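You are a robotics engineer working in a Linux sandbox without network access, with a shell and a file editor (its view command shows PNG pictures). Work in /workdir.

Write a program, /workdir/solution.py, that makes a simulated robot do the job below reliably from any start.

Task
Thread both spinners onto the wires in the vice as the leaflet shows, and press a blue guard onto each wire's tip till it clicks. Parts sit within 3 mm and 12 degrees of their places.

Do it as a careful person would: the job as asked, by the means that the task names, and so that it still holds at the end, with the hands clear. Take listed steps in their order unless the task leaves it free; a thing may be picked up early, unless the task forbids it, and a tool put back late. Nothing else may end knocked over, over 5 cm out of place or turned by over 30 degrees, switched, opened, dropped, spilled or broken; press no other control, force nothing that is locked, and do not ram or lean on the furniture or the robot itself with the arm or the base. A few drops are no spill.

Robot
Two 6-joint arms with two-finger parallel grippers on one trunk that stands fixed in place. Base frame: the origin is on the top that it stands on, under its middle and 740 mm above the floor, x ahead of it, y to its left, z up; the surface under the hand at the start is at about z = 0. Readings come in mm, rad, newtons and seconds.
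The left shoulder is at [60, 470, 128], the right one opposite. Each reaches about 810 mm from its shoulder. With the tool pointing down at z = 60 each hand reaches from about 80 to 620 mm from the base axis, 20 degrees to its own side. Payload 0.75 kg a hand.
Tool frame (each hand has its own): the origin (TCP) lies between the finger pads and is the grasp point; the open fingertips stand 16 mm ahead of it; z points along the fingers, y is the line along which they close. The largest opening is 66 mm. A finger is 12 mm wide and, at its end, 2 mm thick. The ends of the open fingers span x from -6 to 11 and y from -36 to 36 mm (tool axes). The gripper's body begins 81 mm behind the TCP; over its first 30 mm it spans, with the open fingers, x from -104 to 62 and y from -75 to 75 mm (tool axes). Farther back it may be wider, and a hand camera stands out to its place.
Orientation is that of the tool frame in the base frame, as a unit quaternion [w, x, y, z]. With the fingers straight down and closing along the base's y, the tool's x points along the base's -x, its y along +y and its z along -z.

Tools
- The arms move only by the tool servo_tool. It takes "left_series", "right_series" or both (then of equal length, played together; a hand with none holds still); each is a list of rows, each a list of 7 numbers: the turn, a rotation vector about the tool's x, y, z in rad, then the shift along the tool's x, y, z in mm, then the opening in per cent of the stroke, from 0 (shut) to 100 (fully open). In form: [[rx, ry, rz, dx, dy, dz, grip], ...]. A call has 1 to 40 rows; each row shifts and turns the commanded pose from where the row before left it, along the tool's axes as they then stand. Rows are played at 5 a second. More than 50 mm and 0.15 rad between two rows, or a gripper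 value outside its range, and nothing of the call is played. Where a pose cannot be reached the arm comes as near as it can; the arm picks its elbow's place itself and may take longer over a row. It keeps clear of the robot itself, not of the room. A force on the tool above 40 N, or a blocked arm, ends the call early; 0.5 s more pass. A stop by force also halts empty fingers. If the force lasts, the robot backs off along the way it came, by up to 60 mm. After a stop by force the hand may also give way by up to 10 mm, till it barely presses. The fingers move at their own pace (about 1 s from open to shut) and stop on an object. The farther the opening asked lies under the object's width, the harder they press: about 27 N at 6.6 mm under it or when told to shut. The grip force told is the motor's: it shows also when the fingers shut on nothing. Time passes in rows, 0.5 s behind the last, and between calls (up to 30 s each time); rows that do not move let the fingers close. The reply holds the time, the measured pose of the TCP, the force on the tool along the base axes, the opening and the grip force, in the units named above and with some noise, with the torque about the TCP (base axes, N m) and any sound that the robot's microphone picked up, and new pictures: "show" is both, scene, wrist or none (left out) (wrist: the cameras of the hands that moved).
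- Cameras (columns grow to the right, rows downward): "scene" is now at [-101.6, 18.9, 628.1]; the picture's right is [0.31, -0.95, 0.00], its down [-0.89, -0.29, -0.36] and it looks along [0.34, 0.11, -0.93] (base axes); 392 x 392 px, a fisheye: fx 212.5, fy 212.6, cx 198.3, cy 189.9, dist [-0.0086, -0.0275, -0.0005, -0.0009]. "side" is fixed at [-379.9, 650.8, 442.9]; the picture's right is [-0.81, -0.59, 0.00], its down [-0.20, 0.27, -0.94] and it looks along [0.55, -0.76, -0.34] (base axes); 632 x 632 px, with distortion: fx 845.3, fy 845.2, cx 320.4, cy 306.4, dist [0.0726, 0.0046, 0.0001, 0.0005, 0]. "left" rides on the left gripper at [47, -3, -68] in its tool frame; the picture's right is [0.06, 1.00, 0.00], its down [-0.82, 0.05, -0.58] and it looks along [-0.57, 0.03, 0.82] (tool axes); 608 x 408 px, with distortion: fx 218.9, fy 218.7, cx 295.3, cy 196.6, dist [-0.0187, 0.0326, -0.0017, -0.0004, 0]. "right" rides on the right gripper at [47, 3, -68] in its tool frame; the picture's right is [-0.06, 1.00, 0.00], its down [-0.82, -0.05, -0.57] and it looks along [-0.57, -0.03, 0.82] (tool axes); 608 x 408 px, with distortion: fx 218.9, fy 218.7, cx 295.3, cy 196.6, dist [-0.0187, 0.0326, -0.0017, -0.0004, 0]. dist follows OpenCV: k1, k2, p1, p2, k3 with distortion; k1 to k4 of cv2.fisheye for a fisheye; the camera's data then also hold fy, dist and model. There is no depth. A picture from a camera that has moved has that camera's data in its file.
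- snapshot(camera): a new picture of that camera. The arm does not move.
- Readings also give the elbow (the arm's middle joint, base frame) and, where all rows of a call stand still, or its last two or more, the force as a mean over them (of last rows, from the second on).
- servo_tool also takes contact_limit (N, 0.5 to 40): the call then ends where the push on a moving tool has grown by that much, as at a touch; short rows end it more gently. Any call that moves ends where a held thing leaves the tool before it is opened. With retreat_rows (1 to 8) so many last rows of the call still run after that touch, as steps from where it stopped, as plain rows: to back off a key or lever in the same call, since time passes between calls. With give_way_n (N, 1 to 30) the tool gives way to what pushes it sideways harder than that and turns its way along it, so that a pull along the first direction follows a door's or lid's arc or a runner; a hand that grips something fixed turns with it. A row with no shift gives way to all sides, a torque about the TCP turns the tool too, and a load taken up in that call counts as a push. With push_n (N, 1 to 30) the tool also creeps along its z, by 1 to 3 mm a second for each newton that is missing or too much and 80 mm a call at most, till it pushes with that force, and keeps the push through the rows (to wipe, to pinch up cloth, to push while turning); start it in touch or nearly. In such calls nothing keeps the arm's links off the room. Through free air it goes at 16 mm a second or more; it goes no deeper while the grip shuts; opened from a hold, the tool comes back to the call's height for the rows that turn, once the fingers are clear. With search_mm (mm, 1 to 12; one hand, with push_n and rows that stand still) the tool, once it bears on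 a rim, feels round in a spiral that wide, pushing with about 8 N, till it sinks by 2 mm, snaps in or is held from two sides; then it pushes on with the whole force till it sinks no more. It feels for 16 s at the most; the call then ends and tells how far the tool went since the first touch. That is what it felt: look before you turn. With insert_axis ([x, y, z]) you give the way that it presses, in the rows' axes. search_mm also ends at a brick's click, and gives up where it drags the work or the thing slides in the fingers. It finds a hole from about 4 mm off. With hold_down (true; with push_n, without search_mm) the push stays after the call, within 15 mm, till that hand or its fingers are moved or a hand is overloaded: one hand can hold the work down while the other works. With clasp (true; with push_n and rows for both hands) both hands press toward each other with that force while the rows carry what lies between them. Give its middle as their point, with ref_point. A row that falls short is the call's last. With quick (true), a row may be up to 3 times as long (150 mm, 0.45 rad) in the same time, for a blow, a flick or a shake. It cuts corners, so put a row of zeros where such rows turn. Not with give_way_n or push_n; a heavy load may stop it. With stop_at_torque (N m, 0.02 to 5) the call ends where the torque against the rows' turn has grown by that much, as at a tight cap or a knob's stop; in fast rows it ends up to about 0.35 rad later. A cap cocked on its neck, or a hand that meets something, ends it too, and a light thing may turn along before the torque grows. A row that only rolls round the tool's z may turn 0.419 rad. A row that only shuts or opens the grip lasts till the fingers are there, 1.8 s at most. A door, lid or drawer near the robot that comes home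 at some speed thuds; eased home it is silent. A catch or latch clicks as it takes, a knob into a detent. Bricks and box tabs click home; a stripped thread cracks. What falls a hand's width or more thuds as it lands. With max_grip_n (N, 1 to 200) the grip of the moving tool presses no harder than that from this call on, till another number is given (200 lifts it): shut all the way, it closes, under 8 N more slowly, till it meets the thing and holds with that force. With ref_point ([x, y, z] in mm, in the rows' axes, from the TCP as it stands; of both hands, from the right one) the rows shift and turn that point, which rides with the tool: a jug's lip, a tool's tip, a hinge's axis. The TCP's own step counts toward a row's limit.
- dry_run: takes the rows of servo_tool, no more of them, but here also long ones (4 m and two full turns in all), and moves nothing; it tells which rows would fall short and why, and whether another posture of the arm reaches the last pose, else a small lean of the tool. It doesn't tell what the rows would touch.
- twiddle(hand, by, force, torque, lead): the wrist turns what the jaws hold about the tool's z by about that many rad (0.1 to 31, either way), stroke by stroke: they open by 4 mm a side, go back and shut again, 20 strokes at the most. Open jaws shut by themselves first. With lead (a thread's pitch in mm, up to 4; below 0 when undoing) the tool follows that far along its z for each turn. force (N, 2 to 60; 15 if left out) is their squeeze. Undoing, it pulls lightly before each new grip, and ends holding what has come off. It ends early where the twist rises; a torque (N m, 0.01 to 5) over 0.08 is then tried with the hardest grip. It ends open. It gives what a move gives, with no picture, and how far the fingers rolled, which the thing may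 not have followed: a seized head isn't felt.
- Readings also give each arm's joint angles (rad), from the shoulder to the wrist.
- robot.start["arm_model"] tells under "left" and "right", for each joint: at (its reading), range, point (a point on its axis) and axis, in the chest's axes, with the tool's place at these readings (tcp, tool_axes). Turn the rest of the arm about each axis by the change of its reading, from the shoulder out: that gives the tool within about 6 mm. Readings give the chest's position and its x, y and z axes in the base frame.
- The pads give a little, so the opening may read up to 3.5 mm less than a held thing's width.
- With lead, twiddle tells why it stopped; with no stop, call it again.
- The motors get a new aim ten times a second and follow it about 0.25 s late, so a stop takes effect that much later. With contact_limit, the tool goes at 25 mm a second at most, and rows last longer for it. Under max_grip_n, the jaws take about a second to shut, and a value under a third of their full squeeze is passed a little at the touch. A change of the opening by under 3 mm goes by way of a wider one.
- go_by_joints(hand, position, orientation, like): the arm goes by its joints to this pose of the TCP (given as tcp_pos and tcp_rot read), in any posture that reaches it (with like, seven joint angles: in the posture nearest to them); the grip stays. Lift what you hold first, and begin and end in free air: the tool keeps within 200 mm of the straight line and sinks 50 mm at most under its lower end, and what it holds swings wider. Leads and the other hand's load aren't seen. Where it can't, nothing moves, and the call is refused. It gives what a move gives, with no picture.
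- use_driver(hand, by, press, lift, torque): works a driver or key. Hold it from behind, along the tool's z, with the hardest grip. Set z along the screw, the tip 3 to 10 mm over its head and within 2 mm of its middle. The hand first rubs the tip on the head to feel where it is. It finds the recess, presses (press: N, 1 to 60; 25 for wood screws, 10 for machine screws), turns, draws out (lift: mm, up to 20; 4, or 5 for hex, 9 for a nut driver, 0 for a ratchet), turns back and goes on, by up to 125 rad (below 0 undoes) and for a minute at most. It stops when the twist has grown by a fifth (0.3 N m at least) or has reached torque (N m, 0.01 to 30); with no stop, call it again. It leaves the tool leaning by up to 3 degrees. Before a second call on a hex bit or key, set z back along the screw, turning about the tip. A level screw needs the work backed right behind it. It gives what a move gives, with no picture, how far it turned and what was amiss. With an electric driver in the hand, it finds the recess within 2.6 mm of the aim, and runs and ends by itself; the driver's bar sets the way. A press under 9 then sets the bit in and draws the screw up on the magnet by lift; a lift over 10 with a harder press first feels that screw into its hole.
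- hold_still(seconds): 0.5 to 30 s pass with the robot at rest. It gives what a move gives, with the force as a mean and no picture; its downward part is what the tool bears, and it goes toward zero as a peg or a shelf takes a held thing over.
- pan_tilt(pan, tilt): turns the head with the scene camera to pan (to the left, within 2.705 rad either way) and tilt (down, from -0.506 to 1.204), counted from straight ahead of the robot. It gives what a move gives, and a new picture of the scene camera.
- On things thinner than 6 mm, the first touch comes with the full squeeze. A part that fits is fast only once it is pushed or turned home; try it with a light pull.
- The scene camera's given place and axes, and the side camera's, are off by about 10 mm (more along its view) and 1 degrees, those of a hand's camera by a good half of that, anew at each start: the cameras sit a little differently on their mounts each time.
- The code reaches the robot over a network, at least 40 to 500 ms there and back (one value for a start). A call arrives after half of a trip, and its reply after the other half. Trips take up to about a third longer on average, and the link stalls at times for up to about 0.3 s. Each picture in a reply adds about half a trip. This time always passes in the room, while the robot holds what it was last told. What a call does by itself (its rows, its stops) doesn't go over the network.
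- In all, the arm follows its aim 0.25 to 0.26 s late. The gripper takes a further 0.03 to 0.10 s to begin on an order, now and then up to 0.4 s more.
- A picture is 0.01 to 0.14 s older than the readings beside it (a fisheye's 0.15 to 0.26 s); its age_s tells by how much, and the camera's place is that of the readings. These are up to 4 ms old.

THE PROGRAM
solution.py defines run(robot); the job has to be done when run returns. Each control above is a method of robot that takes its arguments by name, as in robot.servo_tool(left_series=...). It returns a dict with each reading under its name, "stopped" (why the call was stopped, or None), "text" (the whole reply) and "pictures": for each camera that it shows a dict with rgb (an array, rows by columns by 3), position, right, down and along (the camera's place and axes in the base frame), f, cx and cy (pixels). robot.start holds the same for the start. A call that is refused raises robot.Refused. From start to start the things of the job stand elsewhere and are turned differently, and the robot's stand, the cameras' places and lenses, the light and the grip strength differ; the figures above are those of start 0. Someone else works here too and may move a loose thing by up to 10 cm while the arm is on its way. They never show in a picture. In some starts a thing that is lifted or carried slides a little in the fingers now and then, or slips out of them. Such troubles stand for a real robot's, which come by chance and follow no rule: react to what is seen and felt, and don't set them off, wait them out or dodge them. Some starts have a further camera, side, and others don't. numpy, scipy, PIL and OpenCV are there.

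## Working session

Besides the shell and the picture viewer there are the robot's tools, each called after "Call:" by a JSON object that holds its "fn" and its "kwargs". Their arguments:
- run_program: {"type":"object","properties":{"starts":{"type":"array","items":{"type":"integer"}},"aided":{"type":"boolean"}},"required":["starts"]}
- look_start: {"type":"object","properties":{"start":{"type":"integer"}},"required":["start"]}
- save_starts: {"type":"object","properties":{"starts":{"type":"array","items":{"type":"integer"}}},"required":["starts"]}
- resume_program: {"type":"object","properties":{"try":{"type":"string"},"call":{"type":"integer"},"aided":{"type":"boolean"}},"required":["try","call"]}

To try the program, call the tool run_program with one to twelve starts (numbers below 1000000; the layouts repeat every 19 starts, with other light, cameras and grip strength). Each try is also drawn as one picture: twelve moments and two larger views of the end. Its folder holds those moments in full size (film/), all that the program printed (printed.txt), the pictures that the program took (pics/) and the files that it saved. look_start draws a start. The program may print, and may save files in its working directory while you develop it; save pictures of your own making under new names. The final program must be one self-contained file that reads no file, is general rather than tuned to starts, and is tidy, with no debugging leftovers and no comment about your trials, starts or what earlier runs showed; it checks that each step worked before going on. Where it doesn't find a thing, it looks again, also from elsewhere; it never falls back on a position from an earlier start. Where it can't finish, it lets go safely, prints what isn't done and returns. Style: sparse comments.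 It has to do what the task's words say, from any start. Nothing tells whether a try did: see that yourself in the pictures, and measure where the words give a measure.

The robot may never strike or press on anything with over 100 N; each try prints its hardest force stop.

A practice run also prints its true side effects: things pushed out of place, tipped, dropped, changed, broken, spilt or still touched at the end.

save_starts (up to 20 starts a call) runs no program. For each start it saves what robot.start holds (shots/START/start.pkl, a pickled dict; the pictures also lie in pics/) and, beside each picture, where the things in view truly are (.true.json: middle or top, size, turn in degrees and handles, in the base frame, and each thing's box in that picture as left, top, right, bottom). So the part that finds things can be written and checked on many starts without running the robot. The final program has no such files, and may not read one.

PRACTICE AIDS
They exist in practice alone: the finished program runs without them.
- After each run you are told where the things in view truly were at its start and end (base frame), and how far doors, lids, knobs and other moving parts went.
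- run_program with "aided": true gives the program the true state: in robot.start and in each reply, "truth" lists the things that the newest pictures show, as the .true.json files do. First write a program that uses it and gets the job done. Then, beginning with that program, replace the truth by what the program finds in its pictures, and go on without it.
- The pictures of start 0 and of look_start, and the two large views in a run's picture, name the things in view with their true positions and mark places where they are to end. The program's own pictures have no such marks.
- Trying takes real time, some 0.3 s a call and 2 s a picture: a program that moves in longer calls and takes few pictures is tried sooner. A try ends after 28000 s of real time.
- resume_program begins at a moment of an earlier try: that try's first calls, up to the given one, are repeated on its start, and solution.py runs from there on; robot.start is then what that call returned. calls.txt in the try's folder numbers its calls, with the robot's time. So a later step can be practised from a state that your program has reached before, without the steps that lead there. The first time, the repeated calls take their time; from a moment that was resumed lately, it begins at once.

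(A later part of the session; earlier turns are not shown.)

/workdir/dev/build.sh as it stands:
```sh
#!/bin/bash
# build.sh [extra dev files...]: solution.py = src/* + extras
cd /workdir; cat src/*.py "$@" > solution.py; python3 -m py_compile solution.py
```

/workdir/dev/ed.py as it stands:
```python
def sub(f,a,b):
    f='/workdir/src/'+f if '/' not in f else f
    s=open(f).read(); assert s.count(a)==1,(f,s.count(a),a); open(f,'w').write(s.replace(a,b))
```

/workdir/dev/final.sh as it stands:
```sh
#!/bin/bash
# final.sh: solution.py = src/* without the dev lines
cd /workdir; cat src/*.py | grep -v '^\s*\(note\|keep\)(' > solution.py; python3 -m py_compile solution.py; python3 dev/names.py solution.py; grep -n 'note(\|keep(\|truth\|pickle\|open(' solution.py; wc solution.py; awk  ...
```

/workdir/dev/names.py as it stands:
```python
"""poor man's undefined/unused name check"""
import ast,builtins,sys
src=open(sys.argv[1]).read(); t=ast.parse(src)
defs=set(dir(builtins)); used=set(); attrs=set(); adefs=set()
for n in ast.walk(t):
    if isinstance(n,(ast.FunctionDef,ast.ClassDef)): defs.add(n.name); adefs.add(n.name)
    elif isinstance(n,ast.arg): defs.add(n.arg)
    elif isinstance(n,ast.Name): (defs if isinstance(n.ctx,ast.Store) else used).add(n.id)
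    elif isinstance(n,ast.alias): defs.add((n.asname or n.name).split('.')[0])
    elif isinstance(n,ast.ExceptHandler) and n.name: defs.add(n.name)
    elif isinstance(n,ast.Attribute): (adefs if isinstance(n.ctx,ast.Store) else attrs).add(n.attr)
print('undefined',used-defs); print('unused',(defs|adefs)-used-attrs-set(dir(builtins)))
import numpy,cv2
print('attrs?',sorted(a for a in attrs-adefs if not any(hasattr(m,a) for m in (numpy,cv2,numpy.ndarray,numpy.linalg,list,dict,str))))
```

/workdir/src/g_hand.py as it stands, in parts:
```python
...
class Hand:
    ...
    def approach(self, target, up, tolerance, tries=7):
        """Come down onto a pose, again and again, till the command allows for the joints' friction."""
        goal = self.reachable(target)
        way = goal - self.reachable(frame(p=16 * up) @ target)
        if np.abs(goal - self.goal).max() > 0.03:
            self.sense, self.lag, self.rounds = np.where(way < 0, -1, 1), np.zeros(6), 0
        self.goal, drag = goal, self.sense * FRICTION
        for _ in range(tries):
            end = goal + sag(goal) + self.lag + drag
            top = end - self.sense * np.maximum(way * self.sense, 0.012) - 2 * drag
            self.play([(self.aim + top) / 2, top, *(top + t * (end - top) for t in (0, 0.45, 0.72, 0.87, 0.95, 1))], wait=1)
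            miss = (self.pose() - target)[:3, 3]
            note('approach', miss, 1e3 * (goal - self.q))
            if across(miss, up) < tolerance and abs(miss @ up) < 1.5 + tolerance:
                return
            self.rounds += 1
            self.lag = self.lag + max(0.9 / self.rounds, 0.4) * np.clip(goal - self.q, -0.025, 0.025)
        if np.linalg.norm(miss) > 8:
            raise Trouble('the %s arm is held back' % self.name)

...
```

```bash
cd /workdir && python3 - <<'E'
import sys; sys.path.insert(0,'dev')
from ed import sub
sub('src/g_hand.py',"self.sense, self.lag, self.rounds = np.where(way < 0, -1, 1), np.zeros(6), 0","self.sense, self.lag, self.rounds = np.where(way < 0, -1, 1), -0.25 * way, 0")
E
dev/build.sh dev/spy.py dev/x4.py; cp -r src data/keep/src_run027
```

```text
(no output)
```

Call:
{"fn": "run_program", "kwargs": {"starts": [223,224,225,226,227,228,229,230], "aided": true}}

```text
start 223: the program ran to its end; ended at 1564 s after 597 calls; force stops 0; side effects: none; picture: runs/027_start223/film.png
truly, at the start (base frame, mm): red sleeve middle [204.0, -369.0, 9.0], turned 65.0 degrees; black bead middle [243.0, 149.0, 22.0], turned -90.0 degrees; brass spinner body middle [284.0, -332.0, 22.0], turned 83.0 degrees; yellow bead middle [295.0, 89.0, 22.0], turned -90.0 degrees; brass bell weight middle [368.0, -45.0, 8.0], turned 108.0 degrees; red bead middle [191.0, 149.0, 22.0], turned -90.0 degrees; silver twin blade middle [342.0, 70.0, 7.0], turned 143.0 degrees; red bead middle [295.0, 209.0, 22.0], turned -90.0 degrees; green sleeve middle [232.0, 40.0, 18.0], turned -148.0 degrees; white bead middle [243.0, 89.0, 22.0], turned -90.0 degrees; silver spinner body middle [348.0, -217.0, 10.0],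 turned -12.0 degrees; orange bead middle [295.0, 149.0, 22.0], turned -90.0 degrees; yellow bead middle [191.0, 89.0, 22.0], turned -90.0 degrees; brass twin blade middle [186.0, -205.0, 16.0], turned -134.0 degrees; black bead middle [243.0, 209.0, 22.0], turned -90.0 degrees; blue tip guard middle [99.0, -264.0, 8.0], turned -135.0 degrees
truly, at the end (base frame, mm): red sleeve middle [171.0, -1.0, 76.0], turned -161.0 degrees; black bead middle [171.0, -1.0, 90.0], turned 45.0 degrees; brass spinner body middle [171.0, -1.0, 108.0], turned -39.0 degrees; yellow bead middle [170.0, -102.0, 131.0], turned -6.0 degrees; brass bell weight middle [170.0, -1.0, 138.0], turned 40.0 degrees; red bead middle [170.0, -1.0, 172.0], turned 75.0 degrees; silver twin blade middle [171.0, -1.0, 161.0], turned 91.0 degrees; red bead middle [170.0, -1.0, 149.0], turned 104.0 degrees; green sleeve middle [170.0, -102.0, 76.0], turned 71.0 degrees; white bead middle [169.0, -101.0, 90.0], turned -91.0 degrees; silver spinner body middle [170.0, -101.0, 105.0], turned 89.0 degrees; orange bead middle [170.0, -101.0, 120.0], turned 148.0 degrees; yellow bead middle [170.0, -2.0, 126.0], turned 151.0 degrees; brass twin blade middle [170.0, -102.0, 142.0], turned -91.0 degrees; black bead middle [170.0, -102.0, 153.0], turned -141.0 degrees; blue tip guard middle [170.0, -1.0, 192.0], turned 62.0 degrees
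Trying again: dropped the brass body
Trying again: the silver body is no longer where it was
Trying again: dropped the silver body
Both spinners are threaded and their guards have clicked home.

start 224: the program ran to its end; ended at 1444 s after 559 calls; force stops 0; side effects: none; picture: runs/027_start224/film.png
truly, at the start (base frame, mm): red sleeve middle [176.0, -318.0, 18.0], turned 64.0 degrees; black bead middle [293.0, 149.0, 22.0], turned -90.0 degrees; brass spinner body middle [441.0, -212.0, 13.0], turned 25.0 degrees; yellow bead middle [345.0, 89.0, 22.0], turned -90.0 degrees; brass bell weight middle [260.0, -162.0, 16.0], turned -23.0 degrees; red bead middle [241.0, 149.0, 22.0], turned -90.0 degrees; silver twin blade middle [212.0, -272.0, 15.0], turned 23.0 degrees; red bead middle [345.0, 209.0, 22.0], turned -90.0 degrees; green sleeve middle [360.0, -67.0, 18.0], turned 53.0 degrees; white bead middle [293.0, 89.0, 22.0], turned -90.0 degrees; silver spinner body middle [393.0, -73.0, 10.0], turned -77.0 degrees; orange bead middle [345.0, 149.0, 22.0], turned -90.0 degrees; yellow bead middle [241.0, 89.0, 22.0], turned -90.0 degrees; brass twin blade middle [426.0, -142.0, 6.0], turned 30.0 degrees; black bead middle [293.0, 209.0, 22.0], turned -90.0 degrees; blue tip guard middle [173.0, 212.0, 17.0], turned 60.0 degrees
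truly, at the end (base frame, mm): red sleeve middle [220.0, -1.0, 76.0], turned -19.0 degrees; black bead middle [221.0, -1.0, 90.0], turned 41.0 degrees; brass spinner body middle [220.0, -1.0, 108.0], turned 154.0 degrees; yellow bead middle [220.0, -101.0, 131.0], turned -1.0 degrees; brass bell weight middle [220.0, -1.0, 138.0], turned -129.0 degrees; red bead middle [220.0, -1.0, 149.0], turned 60.0 degrees; silver twin blade middle [220.0, -1.0, 161.0], turned -88.0 degrees; red bead middle [220.0, -1.0, 172.0], turned -1.0 degrees; green sleeve middle [220.0, -101.0, 76.0], turned 143.0 degrees; white bead middle [220.0, -101.0, 90.0], turned -165.0 degrees; silver spinner body middle [221.0, -101.0, 105.0], turned -20.0 degrees; orange bead middle [220.0, -101.0, 120.0], turned 179.0 degrees; yellow bead middle [220.0, -1.0, 126.0], turned 43.0 degrees; brass twin blade middle [221.0, -100.0, 142.0], turned 92.0 degrees; black bead middle [220.0, -101.0, 153.0], turned -59.0 degrees; blue tip guard middle [220.0, -101.0, 173.0], turned 114.0 degrees
Trying again: the red sleeve is no longer where it was
Trying again: dropped the red bead
Trying again: dropped the blue guard
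Both spinners are threaded and their guards have clicked home.

start 225: the program ran to its end; ended at 1411 s after 566 calls; force stops 0; side effects: none; picture: runs/027_start225/film.png
truly, at the start (base frame, mm): red sleeve middle [259.0, 35.0, 18.0], turned 121.0 degrees; black bead middle [243.0, 149.0, 22.0], turned -90.0 degrees; brass spinner body middle [385.0, -129.0, 13.0], turned 153.0 degrees; yellow bead middle [295.0, 89.0, 22.0], turned -90.0 degrees; brass bell weight middle [164.0, -283.0, 16.0], turned 131.0 degrees; red bead middle [191.0, 149.0, 22.0], turned -90.0 degrees; silver twin blade middle [321.0, -228.0, 15.0], turned -130.0 degrees; red bead middle [295.0, 209.0, 22.0], turned -90.0 degrees; green sleeve middle [224.0, -298.0, 18.0], turned 125.0 degrees; white bead middle [243.0, 89.0, 22.0], turned -90.0 degrees; silver spinner body middle [376.0, -44.0, 10.0], turned 171.0 degrees; orange bead middle [295.0, 149.0, 22.0], turned -90.0 degrees; yellow bead middle [191.0, 89.0, 22.0], turned -90.0 degrees; brass twin blade middle [233.0, -368.0, 8.0], turned 77.0 degrees; black bead middle [243.0, 209.0, 22.0], turned -90.0 degrees; blue tip guard middle [156.0, 56.0, 17.0], turned 70.0 degrees
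truly, at the end (base frame, mm): red sleeve middle [170.0, -2.0, 76.0], turned -5.0 degrees; black bead middle [170.0, -101.0, 153.0], turned -20.0 degrees; brass spinner body middle [170.0, -2.0, 108.0], turned -81.0 degrees; yellow bead middle [170.0, -101.0, 131.0], turned -7.0 degrees; brass bell weight middle [170.0, -1.0, 138.0], turned -139.0 degrees; red bead middle [170.0, -1.0, 172.0], turned 32.0 degrees; silver twin blade middle [170.0, -1.0, 161.0], turned -89.0 degrees; red bead middle [170.0, -1.0, 149.0], turned 104.0 degrees; green sleeve middle [170.0, -102.0, 76.0], turned 98.0 degrees; white bead middle [170.0, -101.0, 90.0], turned 36.0 degrees; silver spinner body middle [170.0, -102.0, 105.0], turned -8.0 degrees; orange bead middle [170.0, -102.0, 120.0], turned 67.0 degrees; yellow bead middle [169.0, -1.0, 126.0], turned 4.0 degrees; brass twin blade middle [170.0, -101.0, 142.0], turned -87.0 degrees; black bead middle [170.0, -1.0, 90.0], turned -164.0 degrees; blue tip guard middle [170.0, -101.0, 173.0], turned 36.0 degrees
Trying again: dropped the white bead
Trying again: the white bead is no longer where it was
Trying again: dropped the silver body
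Trying again: the black bead missed the wire
Both spinners are threaded and their guards have clicked home.

start 226: the program ran to its end; ended at 1207 s after 481 calls; force stops 0; side effects: none; picture: runs/027_start226/film.png
truly, at the start (base frame, mm): red sleeve middle [230.0, -385.0, 9.0], turned -99.0 degrees; black bead middle [243.0, 149.0, 22.0], turned -90.0 degrees; brass spinner body middle [144.0, 86.0, 22.0], turned 8.0 degrees; yellow bead middle [295.0, 89.0, 22.0], turned -90.0 degrees; brass bell weight middle [133.0, -166.0, 16.0], turned 46.0 degrees; red bead middle [191.0, 149.0, 22.0], turned -90.0 degrees; silver twin blade middle [319.0, -126.0, 15.0], turned 132.0 degrees; red bead middle [295.0, 209.0, 22.0], turned -90.0 degrees; green sleeve middle [99.0, -267.0, 9.0], turned 23.0 degrees; white bead middle [243.0, 89.0, 22.0], turned -90.0 degrees; silver spinner body middle [362.0, -318.0, 10.0], turned -46.0 degrees; orange bead middle [295.0, 149.0, 22.0], turned -90.0 degrees; yellow bead middle [191.0, 89.0, 22.0], turned -90.0 degrees; brass twin blade middle [354.0, 9.0, 6.0], turned 33.0 degrees; black bead middle [243.0, 209.0, 22.0], turned -90.0 degrees; blue tip guard middle [245.0, -149.0, 17.0], turned -26.0 degrees
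truly, at the end (base frame, mm): red sleeve middle [170.0, -2.0, 76.0], turned 46.0 degrees; black bead middle [170.0, -101.0, 153.0], turned 0.0 degrees; brass spinner body middle [171.0, -1.0, 108.0], turned 113.0 degrees; yellow bead middle [170.0, -1.0, 126.0], turned 105.0 degrees; brass bell weight middle [170.0, -1.0, 138.0], turned 137.0 degrees; red bead middle [170.0, -2.0, 172.0], turned 44.0 degrees; silver twin blade middle [171.0, -1.0, 161.0], turned 87.0 degrees; red bead middle [171.0, -1.0, 149.0], turned -1.0 degrees; green sleeve middle [170.0, -100.0, 76.0], turned -172.0 degrees; white bead middle [170.0, -101.0, 90.0], turned 132.0 degrees; silver spinner body middle [170.0, -101.0, 105.0], turned -160.0 degrees; orange bead middle [170.0, -101.0, 120.0], turned -62.0 degrees; yellow bead middle [170.0, -101.0, 131.0], turned 3.0 degrees; brass twin blade middle [170.0, -101.0, 142.0], turned -90.0 degrees; black bead middle [170.0, -2.0, 90.0], turned 105.0 degrees; blue tip guard middle [170.0, -1.0, 192.0], turned 123.0 degrees
Trying again: dropped the white bead
Trying again: dropped the silver body
Both spinners are threaded and their guards have clicked home.

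start 227: the program ran to its end; ended at 1579 s after 574 calls; force stops 0; side effects: none; picture: runs/027_start227/film.png
truly, at the start (base frame, mm): red sleeve middle [391.0, -237.0, 9.0], turned -85.0 degrees; black bead middle [243.0, 149.0, 22.0], turned -90.0 degrees; brass spinner body middle [363.0, 11.0, 13.0], turned 134.0 degrees; yellow bead middle [295.0, 89.0, 22.0], turned -90.0 degrees; brass bell weight middle [372.0, -327.0, 7.0], turned 124.0 degrees; red bead middle [191.0, 149.0, 22.0], turned -90.0 degrees; silver twin blade middle [296.0, 16.0, 15.0], turned -99.0 degrees; red bead middle [295.0, 209.0, 22.0], turned -90.0 degrees; green sleeve middle [290.0, -59.0, 18.0], turned 123.0 degrees; white bead middle [243.0, 89.0, 22.0], turned -90.0 degrees; silver spinner body middle [383.0, 57.0, 10.0], turned 110.0 degrees; orange bead middle [295.0, 149.0, 22.0], turned -90.0 degrees; yellow bead middle [191.0, 89.0, 22.0], turned -90.0 degrees; brass twin blade middle [190.0, -375.0, 6.0], turned 156.0 degrees; black bead middle [243.0, 209.0, 22.0], turned -90.0 degrees; blue tip guard middle [367.0, -107.0, 8.0], turned 152.0 degrees
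truly, at the end (base frame, mm): red sleeve middle [170.0, 0.0, 76.0], turned -113.0 degrees; black bead middle [170.0, -2.0, 90.0], turned -66.0 degrees; brass spinner body middle [170.0, 0.0, 108.0], turned -143.0 degrees; yellow bead middle [170.0, -100.0, 131.0], turned -46.0 degrees; brass bell weight middle [171.0, -1.0, 138.0], turned -87.0 degrees; red bead middle [170.0, -1.0, 172.0], turned -50.0 degrees; silver twin blade middle [170.0, -1.0, 161.0], turned -89.0 degrees; red bead middle [170.0, 0.0, 149.0], turned 71.0 degrees; green sleeve middle [171.0, -101.0, 76.0], turned 41.0 degrees; white bead middle [170.0, -101.0, 90.0], turned -6.0 degrees; silver spinner body middle [170.0, -101.0, 105.0], turned -168.0 degrees; orange bead middle [170.0, -102.0, 120.0], turned -117.0 degrees; yellow bead middle [171.0, -1.0, 126.0], turned 11.0 degrees; brass twin blade middle [170.0, -102.0, 142.0], turned 94.0 degrees; black bead middle [170.0, -102.0, 153.0], turned 105.0 degrees; blue tip guard middle [170.0, -101.0, 173.0], turned -24.0 degrees
Trying again: dropped the black bead
Trying again: dropped the yellow bead
Trying again: the red bead is no longer where it was
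Both spinners are threaded and their guards have clicked home.

start 228: the program ran to its end; ended at 1428 s after 535 calls; force stops 0; side effects: none; picture: runs/027_start228/film.png
truly, at the start (base frame, mm): red sleeve middle [92.0, 95.0, 18.0], turned 121.0 degrees; black bead middle [193.0, 149.0, 22.0], turned -90.0 degrees; brass spinner body middle [90.0, -188.0, 22.0], turned -41.0 degrees; yellow bead middle [245.0, 89.0, 22.0], turned -90.0 degrees; brass bell weight middle [185.0, -85.0, 16.0], turned 139.0 degrees; red bead middle [141.0, 149.0, 22.0], turned -90.0 degrees; silver twin blade middle [39.0, -214.0, 6.0], turned -9.0 degrees; red bead middle [245.0, 209.0, 22.0], turned -90.0 degrees; green sleeve middle [337.0, -97.0, 9.0], turned 82.0 degrees; white bead middle [193.0, 89.0, 22.0], turned -90.0 degrees; silver spinner body middle [155.0, -230.0, 19.0], turned 58.0 degrees; orange bead middle [245.0, 149.0, 22.0], turned -90.0 degrees; yellow bead middle [141.0, 89.0, 22.0], turned -90.0 degrees; brass twin blade middle [285.0, -190.0, 6.0], turned -106.0 degrees; black bead middle [193.0, 209.0, 22.0], turned -90.0 degrees; blue tip guard middle [151.0, 269.0, 8.0], turned -160.0 degrees
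truly, at the end (base frame, mm): red sleeve middle [120.0, -2.0, 76.0], turned -142.0 degrees; black bead middle [120.0, 0.0, 90.0], turned 44.0 degrees; brass spinner body middle [120.0, -1.0, 108.0], turned 79.0 degrees; yellow bead middle [120.0, -100.0, 131.0], turned 25.0 degrees; brass bell weight middle [120.0, 0.0, 138.0], turned 16.0 degrees; red bead middle [120.0, -2.0, 150.0], turned 0.0 degrees; silver twin blade middle [51.0, 2.0, 7.0], turned 56.0 degrees; red bead middle [245.0, 209.0, 22.0], turned -90.0 degrees; green sleeve middle [119.0, -101.0, 76.0], turned -153.0 degrees; white bead middle [120.0, -101.0, 90.0], turned 151.0 degrees; silver spinner body middle [120.0, -101.0, 105.0], turned 157.0 degrees; orange bead middle [121.0, -101.0, 120.0], turned -150.0 degrees; yellow bead middle [119.0, -1.0, 126.0], turned 0.0 degrees; brass twin blade middle [121.0, -101.0, 142.0], turned -91.0 degrees; black bead middle [193.0, 209.0, 22.0], turned -90.0 degrees; blue tip guard middle [151.0, 269.0, 8.0], turned -160.0 degrees
Trying again: dropped the yellow bead
Trying again: the brass blade was not caught by the fingers
Trying again: dropped the silver blade
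Trying again: the silver blade is not to be seen
Trying again: the silver blade is not to be seen
Trying again: the silver blade is not to be seen
Trying again: the silver blade is not to be seen
Trying again: the silver blade is not to be seen
~~~~~~^^^^^^^^^^^^
  File "solution.py", line 1642, in fit_on
    self.search(part, searches - 1)
    ~~~~~~~~~~~^^^^^^^^^^^^^^^^^^^^
  File "solution.py", line 1766, in my_search
    if attempt > 4: raise GiveUp(part.name)
                    ^^^^^^^^^^^^^^^^^^^^^^^
<run_path>.GiveUp: silver blade

start 229: the program ran to its end; ended at 1470 s after 513 calls; force stops 0; side effects: none; picture: runs/027_start229/film.png
truly, at the start (base frame, mm): red sleeve middle [362.0, -34.0, 9.0], turned 34.0 degrees; black bead middle [243.0, 149.0, 22.0], turned -90.0 degrees; brass spinner body middle [94.0, -185.0, 13.0], turned 148.0 degrees; yellow bead middle [295.0, 89.0, 22.0], turned -90.0 degrees; brass bell weight middle [345.0, -243.0, 7.0], turned 166.0 degrees; red bead middle [191.0, 149.0, 22.0], turned -90.0 degrees; silver twin blade middle [145.0, -207.0, 15.0], turned 34.0 degrees; red bead middle [295.0, 209.0, 22.0], turned -90.0 degrees; green sleeve middle [396.0, -130.0, 9.0], turned 96.0 degrees; white bead middle [243.0, 89.0, 22.0], turned -90.0 degrees; silver spinner body middle [153.0, -259.0, 19.0], turned 54.0 degrees; orange bead middle [295.0, 149.0, 22.0], turned -90.0 degrees; yellow bead middle [191.0, 89.0, 22.0], turned -90.0 degrees; brass twin blade middle [142.0, -325.0, 15.0], turned 152.0 degrees; black bead middle [243.0, 209.0, 22.0], turned -90.0 degrees; blue tip guard middle [290.0, -158.0, 17.0], turned 85.0 degrees
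truly, at the end (base frame, mm): red sleeve middle [171.0, 0.0, 76.0], turned -155.0 degrees; black bead middle [170.0, -1.0, 90.0], turned 128.0 degrees; brass spinner body middle [170.0, -1.0, 108.0], turned -69.0 degrees; yellow bead middle [170.0, -101.0, 131.0], turned 0.0 degrees; brass bell weight middle [170.0, -1.0, 138.0], turned -73.0 degrees; red bead middle [191.0, 149.0, 22.0], turned -90.0 degrees; silver twin blade middle [57.0, -4.0, 6.0], turned 147.0 degrees; red bead middle [170.0, -2.0, 150.0], turned 105.0 degrees; green sleeve middle [170.0, -101.0, 76.0], turned -143.0 degrees; white bead middle [170.0, -101.0, 90.0], turned 172.0 degrees; silver spinner body middle [170.0, -101.0, 105.0], turned 141.0 degrees; orange bead middle [169.0, -101.0, 120.0], turned -161.0 degrees; yellow bead middle [170.0, -1.0, 126.0], turned -166.0 degrees; brass twin blade middle [170.0, -101.0, 142.0], turned -88.0 degrees; black bead middle [243.0, 209.0, 22.0], turned -90.0 degrees; blue tip guard middle [290.0, -158.0, 17.0], turned 85.0 degrees
Trying again: the red sleeve is no longer where it was
Trying again: dropped the black bead
Trying again: the orange bead has shifted in the fingers
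Trying again: dropped the silver blade
Trying again: the silver blade cannot be taken as it lies
Trying again: the silver blade is no longer where it was
Trying again: the silver blade cannot be taken as it lies
Trying again: the silver blade cannot be taken as it lies
Trying again: the silver blade is no longer where it was
~~~~~~^^^^^^^^^^^^
  File "solution.py", line 1642, in fit_on
    self.search(part, searches - 1)
    ~~~~~~~~~~~^^^^^^^^^^^^^^^^^^^^
  File "solution.py", line 1766, in my_search
    if attempt > 4: raise GiveUp(part.name)
                    ^^^^^^^^^^^^^^^^^^^^^^^
<run_path>.GiveUp: silver blade

start 230: the program ran to its end; ended at 1854 s after 616 calls; force stops 0; side effects: none; picture: runs/027_start230/film.png
truly, at the start (base frame, mm): red sleeve middle [186.0, -241.0, 18.0], turned 31.0 degrees; black bead middle [243.0, 149.0, 22.0], turned -90.0 degrees; brass spinner body middle [282.0, -242.0, 22.0], turned -125.0 degrees; yellow bead middle [295.0, 89.0, 22.0], turned -90.0 degrees; brass bell weight middle [254.0, -160.0, 16.0], turned -32.0 degrees; red bead middle [191.0, 149.0, 22.0], turned -90.0 degrees; silver twin blade middle [183.0, -336.0, 15.0], turned 134.0 degrees; red bead middle [295.0, 209.0, 22.0], turned -90.0 degrees; green sleeve middle [332.0, -269.0, 9.0], turned -63.0 degrees; white bead middle [243.0, 89.0, 22.0], turned -90.0 degrees; silver spinner body middle [126.0, -308.0, 19.0], turned -50.0 degrees; orange bead middle [295.0, 149.0, 22.0], turned -90.0 degrees; yellow bead middle [191.0, 89.0, 22.0], turned -90.0 degrees; brass twin blade middle [315.0, -306.0, 15.0], turned -164.0 degrees; black bead middle [243.0, 209.0, 22.0], turned -90.0 degrees; blue tip guard middle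 [265.0, -111.0, 17.0], turned 51.0 degrees
truly, at the end (base frame, mm): red sleeve middle [170.0, -2.0, 76.0], turned -7.0 degrees; black bead middle [170.0, -2.0, 90.0], turned 76.0 degrees; brass spinner body middle [170.0, -2.0, 108.0], turned 56.0 degrees; yellow bead middle [169.0, -1.0, 126.0], turned -171.0 degrees; brass bell weight middle [169.0, -1.0, 138.0], turned -154.0 degrees; red bead middle [170.0, -2.0, 172.0], turned 0.0 degrees; silver twin blade middle [170.0, -1.0, 161.0], turned 92.0 degrees; red bead middle [170.0, -1.0, 149.0], turned 86.0 degrees; green sleeve middle [170.0, -100.0, 76.0], turned 67.0 degrees; white bead middle [170.0, -101.0, 90.0], turned -150.0 degrees; silver spinner body middle [170.0, -101.0, 105.0], turned -25.0 degrees; orange bead middle [170.0, -101.0, 120.0], turned 40.0 degrees; yellow bead middle [170.0, -101.0, 131.0], turned 6.0 degrees; brass twin blade middle [170.0, -102.0, 142.0], turned -90.0 degrees; black bead middle [170.0, -101.0, 153.0], turned 75.0 degrees; blue tip guard middle [170.0, -101.0, 173.0], turned 154.0 degrees
Trying again: the red sleeve is no longer where it was
Trying again: the silver body is no longer where it was
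Trying again: the silver body is not to be seen
Trying again: the silver body is no longer where it was
Trying again: the silver body is no longer where it was
Trying again: dropped the silver body
Trying again: dropped the brass bell
Both spinners are threaded and their guards have clicked home.
```

```bash
cd /workdir; dev/final.sh >/dev/null; grep -v "approach\|held\|force\|entered\|over tip\| low \|down \[" runs/027_start230/notes.txt | sed -n '/PICK silver body/,/dropped the silver/p' | cut -c1-210 | head -60; echo; grep -B8 -A12 "has shifted" runs/027_start229/notes.txt | cut -c1-160; echo; grep -B22 "black bead missed" runs/027_start225/notes.txt | cut -c1-160
```

```text
172 t516 PICK silver body right lean 80.00 cost 0.77 27.89 1.94 True
173 t522 recheck silver body 0.24 [-2.23 -0.99 -0.05 -0. 0. 0.01] 39
173 t522 TROUBLE the silver body is no longer where it was
179 t541 found [[silver body None]]
179 t541 TROUBLE the silver body is not to be seen
196 t598 found [[silver body [-22. 76. 46.]]]
196 t598 PICK silver body left lean 56.00 cost 1.06 27.90 0.34 True
198 t613 recheck silver body 0.24 [ 0.04 -2.49 0.03 0. -0. -0.01] 165
198 t613 TROUBLE the silver body is no longer where it was
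230 t719 found [[silver body [ -92. -259. 18.]] [yellow bead [-29. 140. 22.]] [orange bead [ 75. 200. 22.]] [brass bell [ 34. -109. 17.]] [yellow bead [ 75. 140. 22.]] [red bead [-29. 200. 22.]] [brass blade [ 
230 t719 PICK silver body right lean 16.00 cost 0.03 27.87 0 True
232 t749 recheck silver body 0.50 [-1.56 -0.36 -0. 0. 0. 0. ] 66
234 t759  rest silver body [[0.46 0] [0.43 0] [0.33 84] [0.33 95]]
234 t759  rest silver body [[0.46 1] [0.46 0] [0.34 87] [0.33 92]]
234 t759 inspect silver body 0.46 [-1.93 1.85 1.2 0.03 0.01 -0. ]
234 t759 PICK silver body right lean 16.00 cost 0.03 27.87 0 True
235 t766 recheck silver body 0.27 [-3.41 -1.86 0. 0. 0. -0. ] 73
235 t766 TROUBLE the silver body is no longer where it was
267 t879 found [[silver body [ -94. -257. 19.]] [yellow bead [ 75. 140. 22.]] [orange bead [ 75. 200. 22.]] [brass bell [ 34. -109. 17.]] [yellow bead [-29. 140. 22.]] [red bead [ 75. 260. 22.]] [brass blade [ 
267 t879 PICK silver body right lean 32.00 cost 0.18 27.90 0 True
269 t906 recheck silver body 0.52 [ 1.19 -1.56 0.05 -0. 0. 0. ] 39
271 t916  rest silver body [[0.54 1] [0.53 0] [0.35 104] [0.32 90]]
271 t916 inspect silver body 0.54 [ 0. 0.05 0.23 0.01 -0.01 -0. ]
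271 t916 PICK silver body right lean 32.00 cost 0.20 27.90 0 True
272 t925 recheck silver body 0.53 [ 1.11 -1.6 0.04 -0. -0. 0. ] 36
275 t932 recheck silver body 0.46 [-0.24 -0.47 0.08 0. -0. 0. ] 27
278 t937 shut 12.20 13.90 [ 0.09 -0.1 0.73 -0. -0. -0. ]
282 t949 !! None [heard: thud, thud]
283 t950 INJECT drop silver body [-46.53 -68.02 254.53]
283 t950 TROUBLE dropped the silver body
296 t998 PICK silver body right lean 56.00 cost 0.87 27.87 1.05 True
298 t1010 recheck silver body 0.38 [ 0.03 1.53 -0.23 -0.01 0.01 0.01] 140
300 t1020  rest silver body [[0.40 102] [0.40 102] [0.40 103] [0.34 112]]
300 t1020  rest silver body [[0.42 102] [0.40 102] [0.38 104] [0.33 123]]
300 t1020  rest silver body [[0.41 103] [0.40 103] [0.39 98] [0.36 127]]
300 t1020 inspect silver body 0.41 [-0.09 0.4 0.2 -0.09 0.19 -0.06]
300 t1020 PICK silver body right lean 48.00 cost 0.68 27.90 0.72 True
301 t1027 recheck silver body 0.38 [ 0. 0.18 -0.06 0. -0. -0.01] 135
305 t1036 recheck silver body 0.52 [ 0.24 -0.21 -0.05 0.01 -0.01 -0.01] 100
308 t1041 shut 11.90 13.90 [-1.39 0.07 0.13 -0.01 0. 0. ]
321 t1077 on wire silver body 0.61 [ 0.23 -0.64 0.07] 3.01 True
321 t1077 PICK yellow bead right lean 16.00 cost 0.01 26.80 0 True
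323 t1091 recheck yellow bead 0.67 [-0.05 0.06 0.08 -0. -0. 0. ] 165
326 t1098 recheck yellow bead 0.57 [ 0.14 -0.07 0.25 0. 0. 0. ] 92
329 t1102 shut 11.70 12.80 [ 0.16 -1.04 0.43 -0. 0. 0. ]
341 t1138 on wire yellow bead 0.54 [-0.29 -0.2 0.27] -1.65 True
341 t1138 PICK orange bead left lean 24.00 cost 0.05 26.80 0 True
343 t1148 recheck orange bead 0.72 [-0.05 -0.09 -0. -0. -0. 0. ] 164
345 t1152 recheck orange bead 0.60 [ 0.02 -0. 0.09 -0. 0. 0. ] 131
348 t1157 shut 11.60 12.80 [-0.06 0.4 -0.03 0. -0. 0. ]
351 t1167  SLID 0.66 0.04 [-0.74 0.09 0.4 0.36 0.01 0.17]
359 t1189  SLID 0.65 0.02 [-0.39 0.24 -0.53 -0.25 0.01 -0.08]
363 t1198 on wire orange bead 0.74 [ 0.31 0.21 -0.02] -1.43 True
363 t1198 PICK brass bell right lean 16.00 cost 0.01 31.56 0 True
365 t1205 recheck brass bell 0.85 [-0.12 -0.08 -0.11 0. -0. 0. ] 25
365 t1205  rest brass bell [[0.80 0] [0.80 0] [0.65 117] [0.65 179]]
365 t1205 inspect brass bell 0.80 [-0.06 0.01 -0.1 -0.01 -0. 0. ]
365 t1205 recheck brass bell 0.85 [-0.12 -0.08 -0.11 0. -0. 0. ] 25
367 t1210 recheck brass bell 0.75 [-0.15 0.25 -0.3 -0. -0.01 -0. ] 16
370 t1215 shut 16.10 17.56 [ 1.37 0.14 -0.78 0. -0. -0. ]

222 t584 PICK orange bead left lean 24.00 cost 0.05 26.80 0 True
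223 t592 recheck orange bead 0.60 [ 0. -0.08 0.01 -0. -0. -0. ] 148
224 t595 approach [0.67 0.67 1.83] [-0.53 3.47 0.32 -3.28 -4.28 -3.62]
225 t596 recheck orange bead 0.58 [ 0.24 -0.19 0.1 0. -0. 0. ] 126
226 t598 down [ -0.11 -0.91 -14.09] [ 0.35 1.2 0.12 0. -0.01 -0. ]
228 t600 shut 11.70 12.80 [ 0.51 1.6 0.08 0.01 -0. -0. ]
231 t610 held orange bead 0.54 [ 0.05 -0.17 -0.1 -0. 0.01 -0. ] 235
231 t610  SLID 0.65 0.02 [ 0.01 -0.09 -0.06 -0.17 0.05 -0.18]
231 t610 TROUBLE the orange bead has shifted in the fingers
234 t614 held orange bead 0.65 [-0.1 0.02 0.13 0. 0.01 -0. ] 238
236 t632 held orange bead 0.62 [ 0.29 -0.11 0.06 0. 0.06 -0. ] 224
237 t635 approach [ 2.15 -0.41 -1.34] [ -3.32 -15.54 24.73 -0.63 -17.95 -2.84]
238 t637 approach [-0.43 -0.68 0.14] [ 1.7 -5.14 9.59 -2.31 -5.32 -0.95]
239 t640 approach [ 0.97 0.03 -0.12] [-0.99 -4.06 7.06 -1.93 -5.5 -2.87]
240 t642 approach [-0.95 -0.18 -0.68] [ 3.14 3.37 -9.05 -4.34 7.3 6.26]
241 t645 approach [-0.23 0.41 0.43] [-0.73 -2.44 6.71 3.06 -7.65 -2.83]
242 t646 held orange bead 0.53 [-0.05 -0.1 0.25 0. 0.06 -0. ] 230
242 t646 over tip [-0.89 0.68 5.72]
243 t648 approach [ 0.31 -0.39 0.5 ] [-1.25 -4.94 10.96 2.4 -6.83 -1.98]
244 t649 held orange bead 0.54 [-0.17 -0.08 0.3 0. 0.04 -0. ] 225
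244 t649 over tip [ 0.04 -0.1 5.73]

400 t1038 down [ 0.27 -0.68 -12.44] [-0.16 -0.32 0.22 -0.01 -0. -0.01]
402 t1040 shut 8.80 9.30 [-0.29 -0.72 0.2 -0.01 0. -0.01]
407 t1051 on wire silver blade 0.75 [-0.86 0.28 0.5 ] 91.68 True
407 t1051 PICK black bead left lean 24.00 cost 0.05 26.80 0 True
408 t1056 recheck black bead 0.70 [ 0.2 -0.02 -0.05 -0. 0. 0. ] 138
409 t1059 approach [-1.26 -1.34 1.9 ] [ 2.77 2.62 3.01 3.64 -3.97 5.93]
410 t1061 approach [ 0.65 -0.05 0.16] [ 0.16 1.14 -0.21 -2.91 2.22 -0.02]
411 t1062 recheck black bead 0.72 [ 0.07 -0.03 -0.09 -0. 0. 0. ] 117
412 t1064 down [ -0.35 -0.3 -13.26] [ 0.41 0.7 0.43 -0. -0. -0. ]
414 t1066 shut 11.80 12.80 [ 0.24 0.69 0. 0. -0. -0.01]
417 t1074 held black bead 0.61 [-0.11 0.08 -0.2 -0. -0.02 -0. ] 190
418 t1076 approach [ 0.25 -1.48 -1.94] [ 3.48 -17.93 28.47 -10.83 -20.08 14.68]
419 t1079 approach [ 0.02 -0.76 0.52] [ 0.44 -2.28 5.33 -0.34 -1.07 -2. ]
420 t1081 approach [ 0.11 -0.04 0.82] [-1.24 0.02 1.93 3.16 -1.46 -4.08]
421 t1082 held black bead 0.62 [ 0.2 0.19 -0.14 0. 0. -0. ] 181
421 t1082 over tip [-0.22 -0.55 6.58]
422 t1084  force [2.90 -6.20 5.60]
422 t1084 held black bead 0.64 [ 0.02 0.17 -0.02 -0. -0.01 -0. ] 176
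422 t1084 entered [-0.43 -0.8 -0.76]
423 t1086  force [2.70 -1.40 8.40]
423 t1086 held black bead 0.67 [ 0. 0.21 0.06 0. -0.02 0. ] 173
423 t1086 entered [-0.91 -0.8 -0.89]
423 t1086 TROUBLE the black bead missed the wire
```

```bash
cd /workdir && python3 - <<'E'
import glob,re,numpy as np
seqs=[]; picks=[]; ent=[]
for f in sorted(glob.glob('runs/027_*/notes.txt')):
    cur=[]
    for l in open(f):
        if ' approach ' in l: cur.append([float(v) for v in re.findall(r'-?\d+\.?\d*',l.split('approach')[1])][:3])
        elif 'over tip' in l: seqs.append((first,np.array(cur),f[5:17],l.split()[0],name)); cur=[]; first=0
        elif ' recheck ' in l:
            if cur: picks.append(np.array(cur))
            cur=[]
        elif ' PICK ' in l: first=1; name=' '.join(l.split()[3:5]); cur=[]
        elif 'TROUBLE' in l or 'SET DOWN' in l: first=1; cur=[]
P=[0,1,5,25,50,75,95,99,100]; np.set_printoptions(precision=1,suppress=True)
for k in range(4): 
    z=[s[1][k,2] for s in seqs if s[0] and len(s[1])>k]; print('first align, round',k,len(z),np.percentile(z,P))
z=[s[1][:,2].min() for s in seqs if not s[0]]; print('later aligns min',len(z),np.percentile(z,P))
z=[s[0,2] for s in picks]; print('picks round0',len(z),np.percentile(z,P))
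for g in ('026','027'):
    for key in ('entered','down'):
        e=np.array([[float(v) for v in re.findall(r'-?\d+\.?\d*',l.split(key)[1])][:6 if key=='down' else 3] for f in glob.glob('runs/%s_*/notes.txt'%g) for l in open(f) if ' %s ['%key in l])
        print(g,key,np.percentile(np.hypot(*(e[:,3:5] if key=='down' else e[:,:2]).T),P), np.percentile(e[:,-1],P))
E
```

```text
first align, round 0 130 [-3.2 -2.5 -1.8 -0.1  0.8  1.5  2.5  3.2  3.5]
first align, round 1 110 [-1.7 -1.5 -1.2 -0.4  0.   0.6  1.6  2.9  4.5]
first align, round 2 66 [-1.8 -1.5 -1.1 -0.3  0.1  0.5  1.4  1.9  2.1]
first align, round 3 38 [-1.  -1.  -0.8 -0.3 -0.   0.4  0.9  1.2  1.3]
later aligns min 19 [-2.9 -2.8 -2.3 -0.6 -0.2  0.4  0.7  0.8  0.8]
picks round0 178 [-4.3 -2.2 -0.8  0.6  1.4  1.9  2.5  3.6  5.5]
026 entered [0.  0.  0.1 0.3 0.5 0.7 1.  1.4 2.4] [-11.9  -9.9  -8.1  -6.4  -5.6  -5.   -3.1  -0.6   0.1]
026 down [0.2 0.2 0.3 0.5 0.9 1.2 1.9 2.2 2.5] [-1.5 -1.2 -0.8 -0.   0.3  0.9  1.8  2.5  2.8]
027 entered [0.  0.1 0.2 0.3 0.5 0.7 1.1 1.2 1.7] [-10.9  -9.8  -8.2  -6.5  -5.7  -5.2  -3.6  -0.8  -0.7]
027 down [0.1 0.1 0.3 0.6 0.9 1.3 1.7 2.2 2.7] [-3.7 -1.8 -0.8 -0.1  0.5  1.   2.2  2.5  2.8]
```

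```bash
cd /workdir; ls; cat dev/final.sh; wc -l solution.py src/*.py; diff -r src data/keep/src_run027 && echo same
```

```text
__pycache__
data
dev
pics
runs
shots
solution.py
src
start0
v
#!/bin/bash
# final.sh: solution.py = src/* without the dev lines
cd /workdir; cat src/*.py | grep -v '^\s*\(note\|keep\)(' > solution.py; python3 -m py_compile solution.py; python3 dev/names.py solution.py; grep -n 'note(\|keep(\|truth\|pickle\|open(' solution.py; wc solution.py; awk 'length>130' solution.py | wc -l
  1670 solution.py
    70 src/a_geom.py
   138 src/b_view.py
   101 src/c_arm.py
   107 src/d_kit.py
   259 src/e_parts.py
    77 src/f_room.py
   266 src/g_hand.py
    75 src/h_survey.py
    92 src/i_find.py
   134 src/j_plan.py
   360 src/k_job.py
    11 src/l_run.py
  3360 total
same
```

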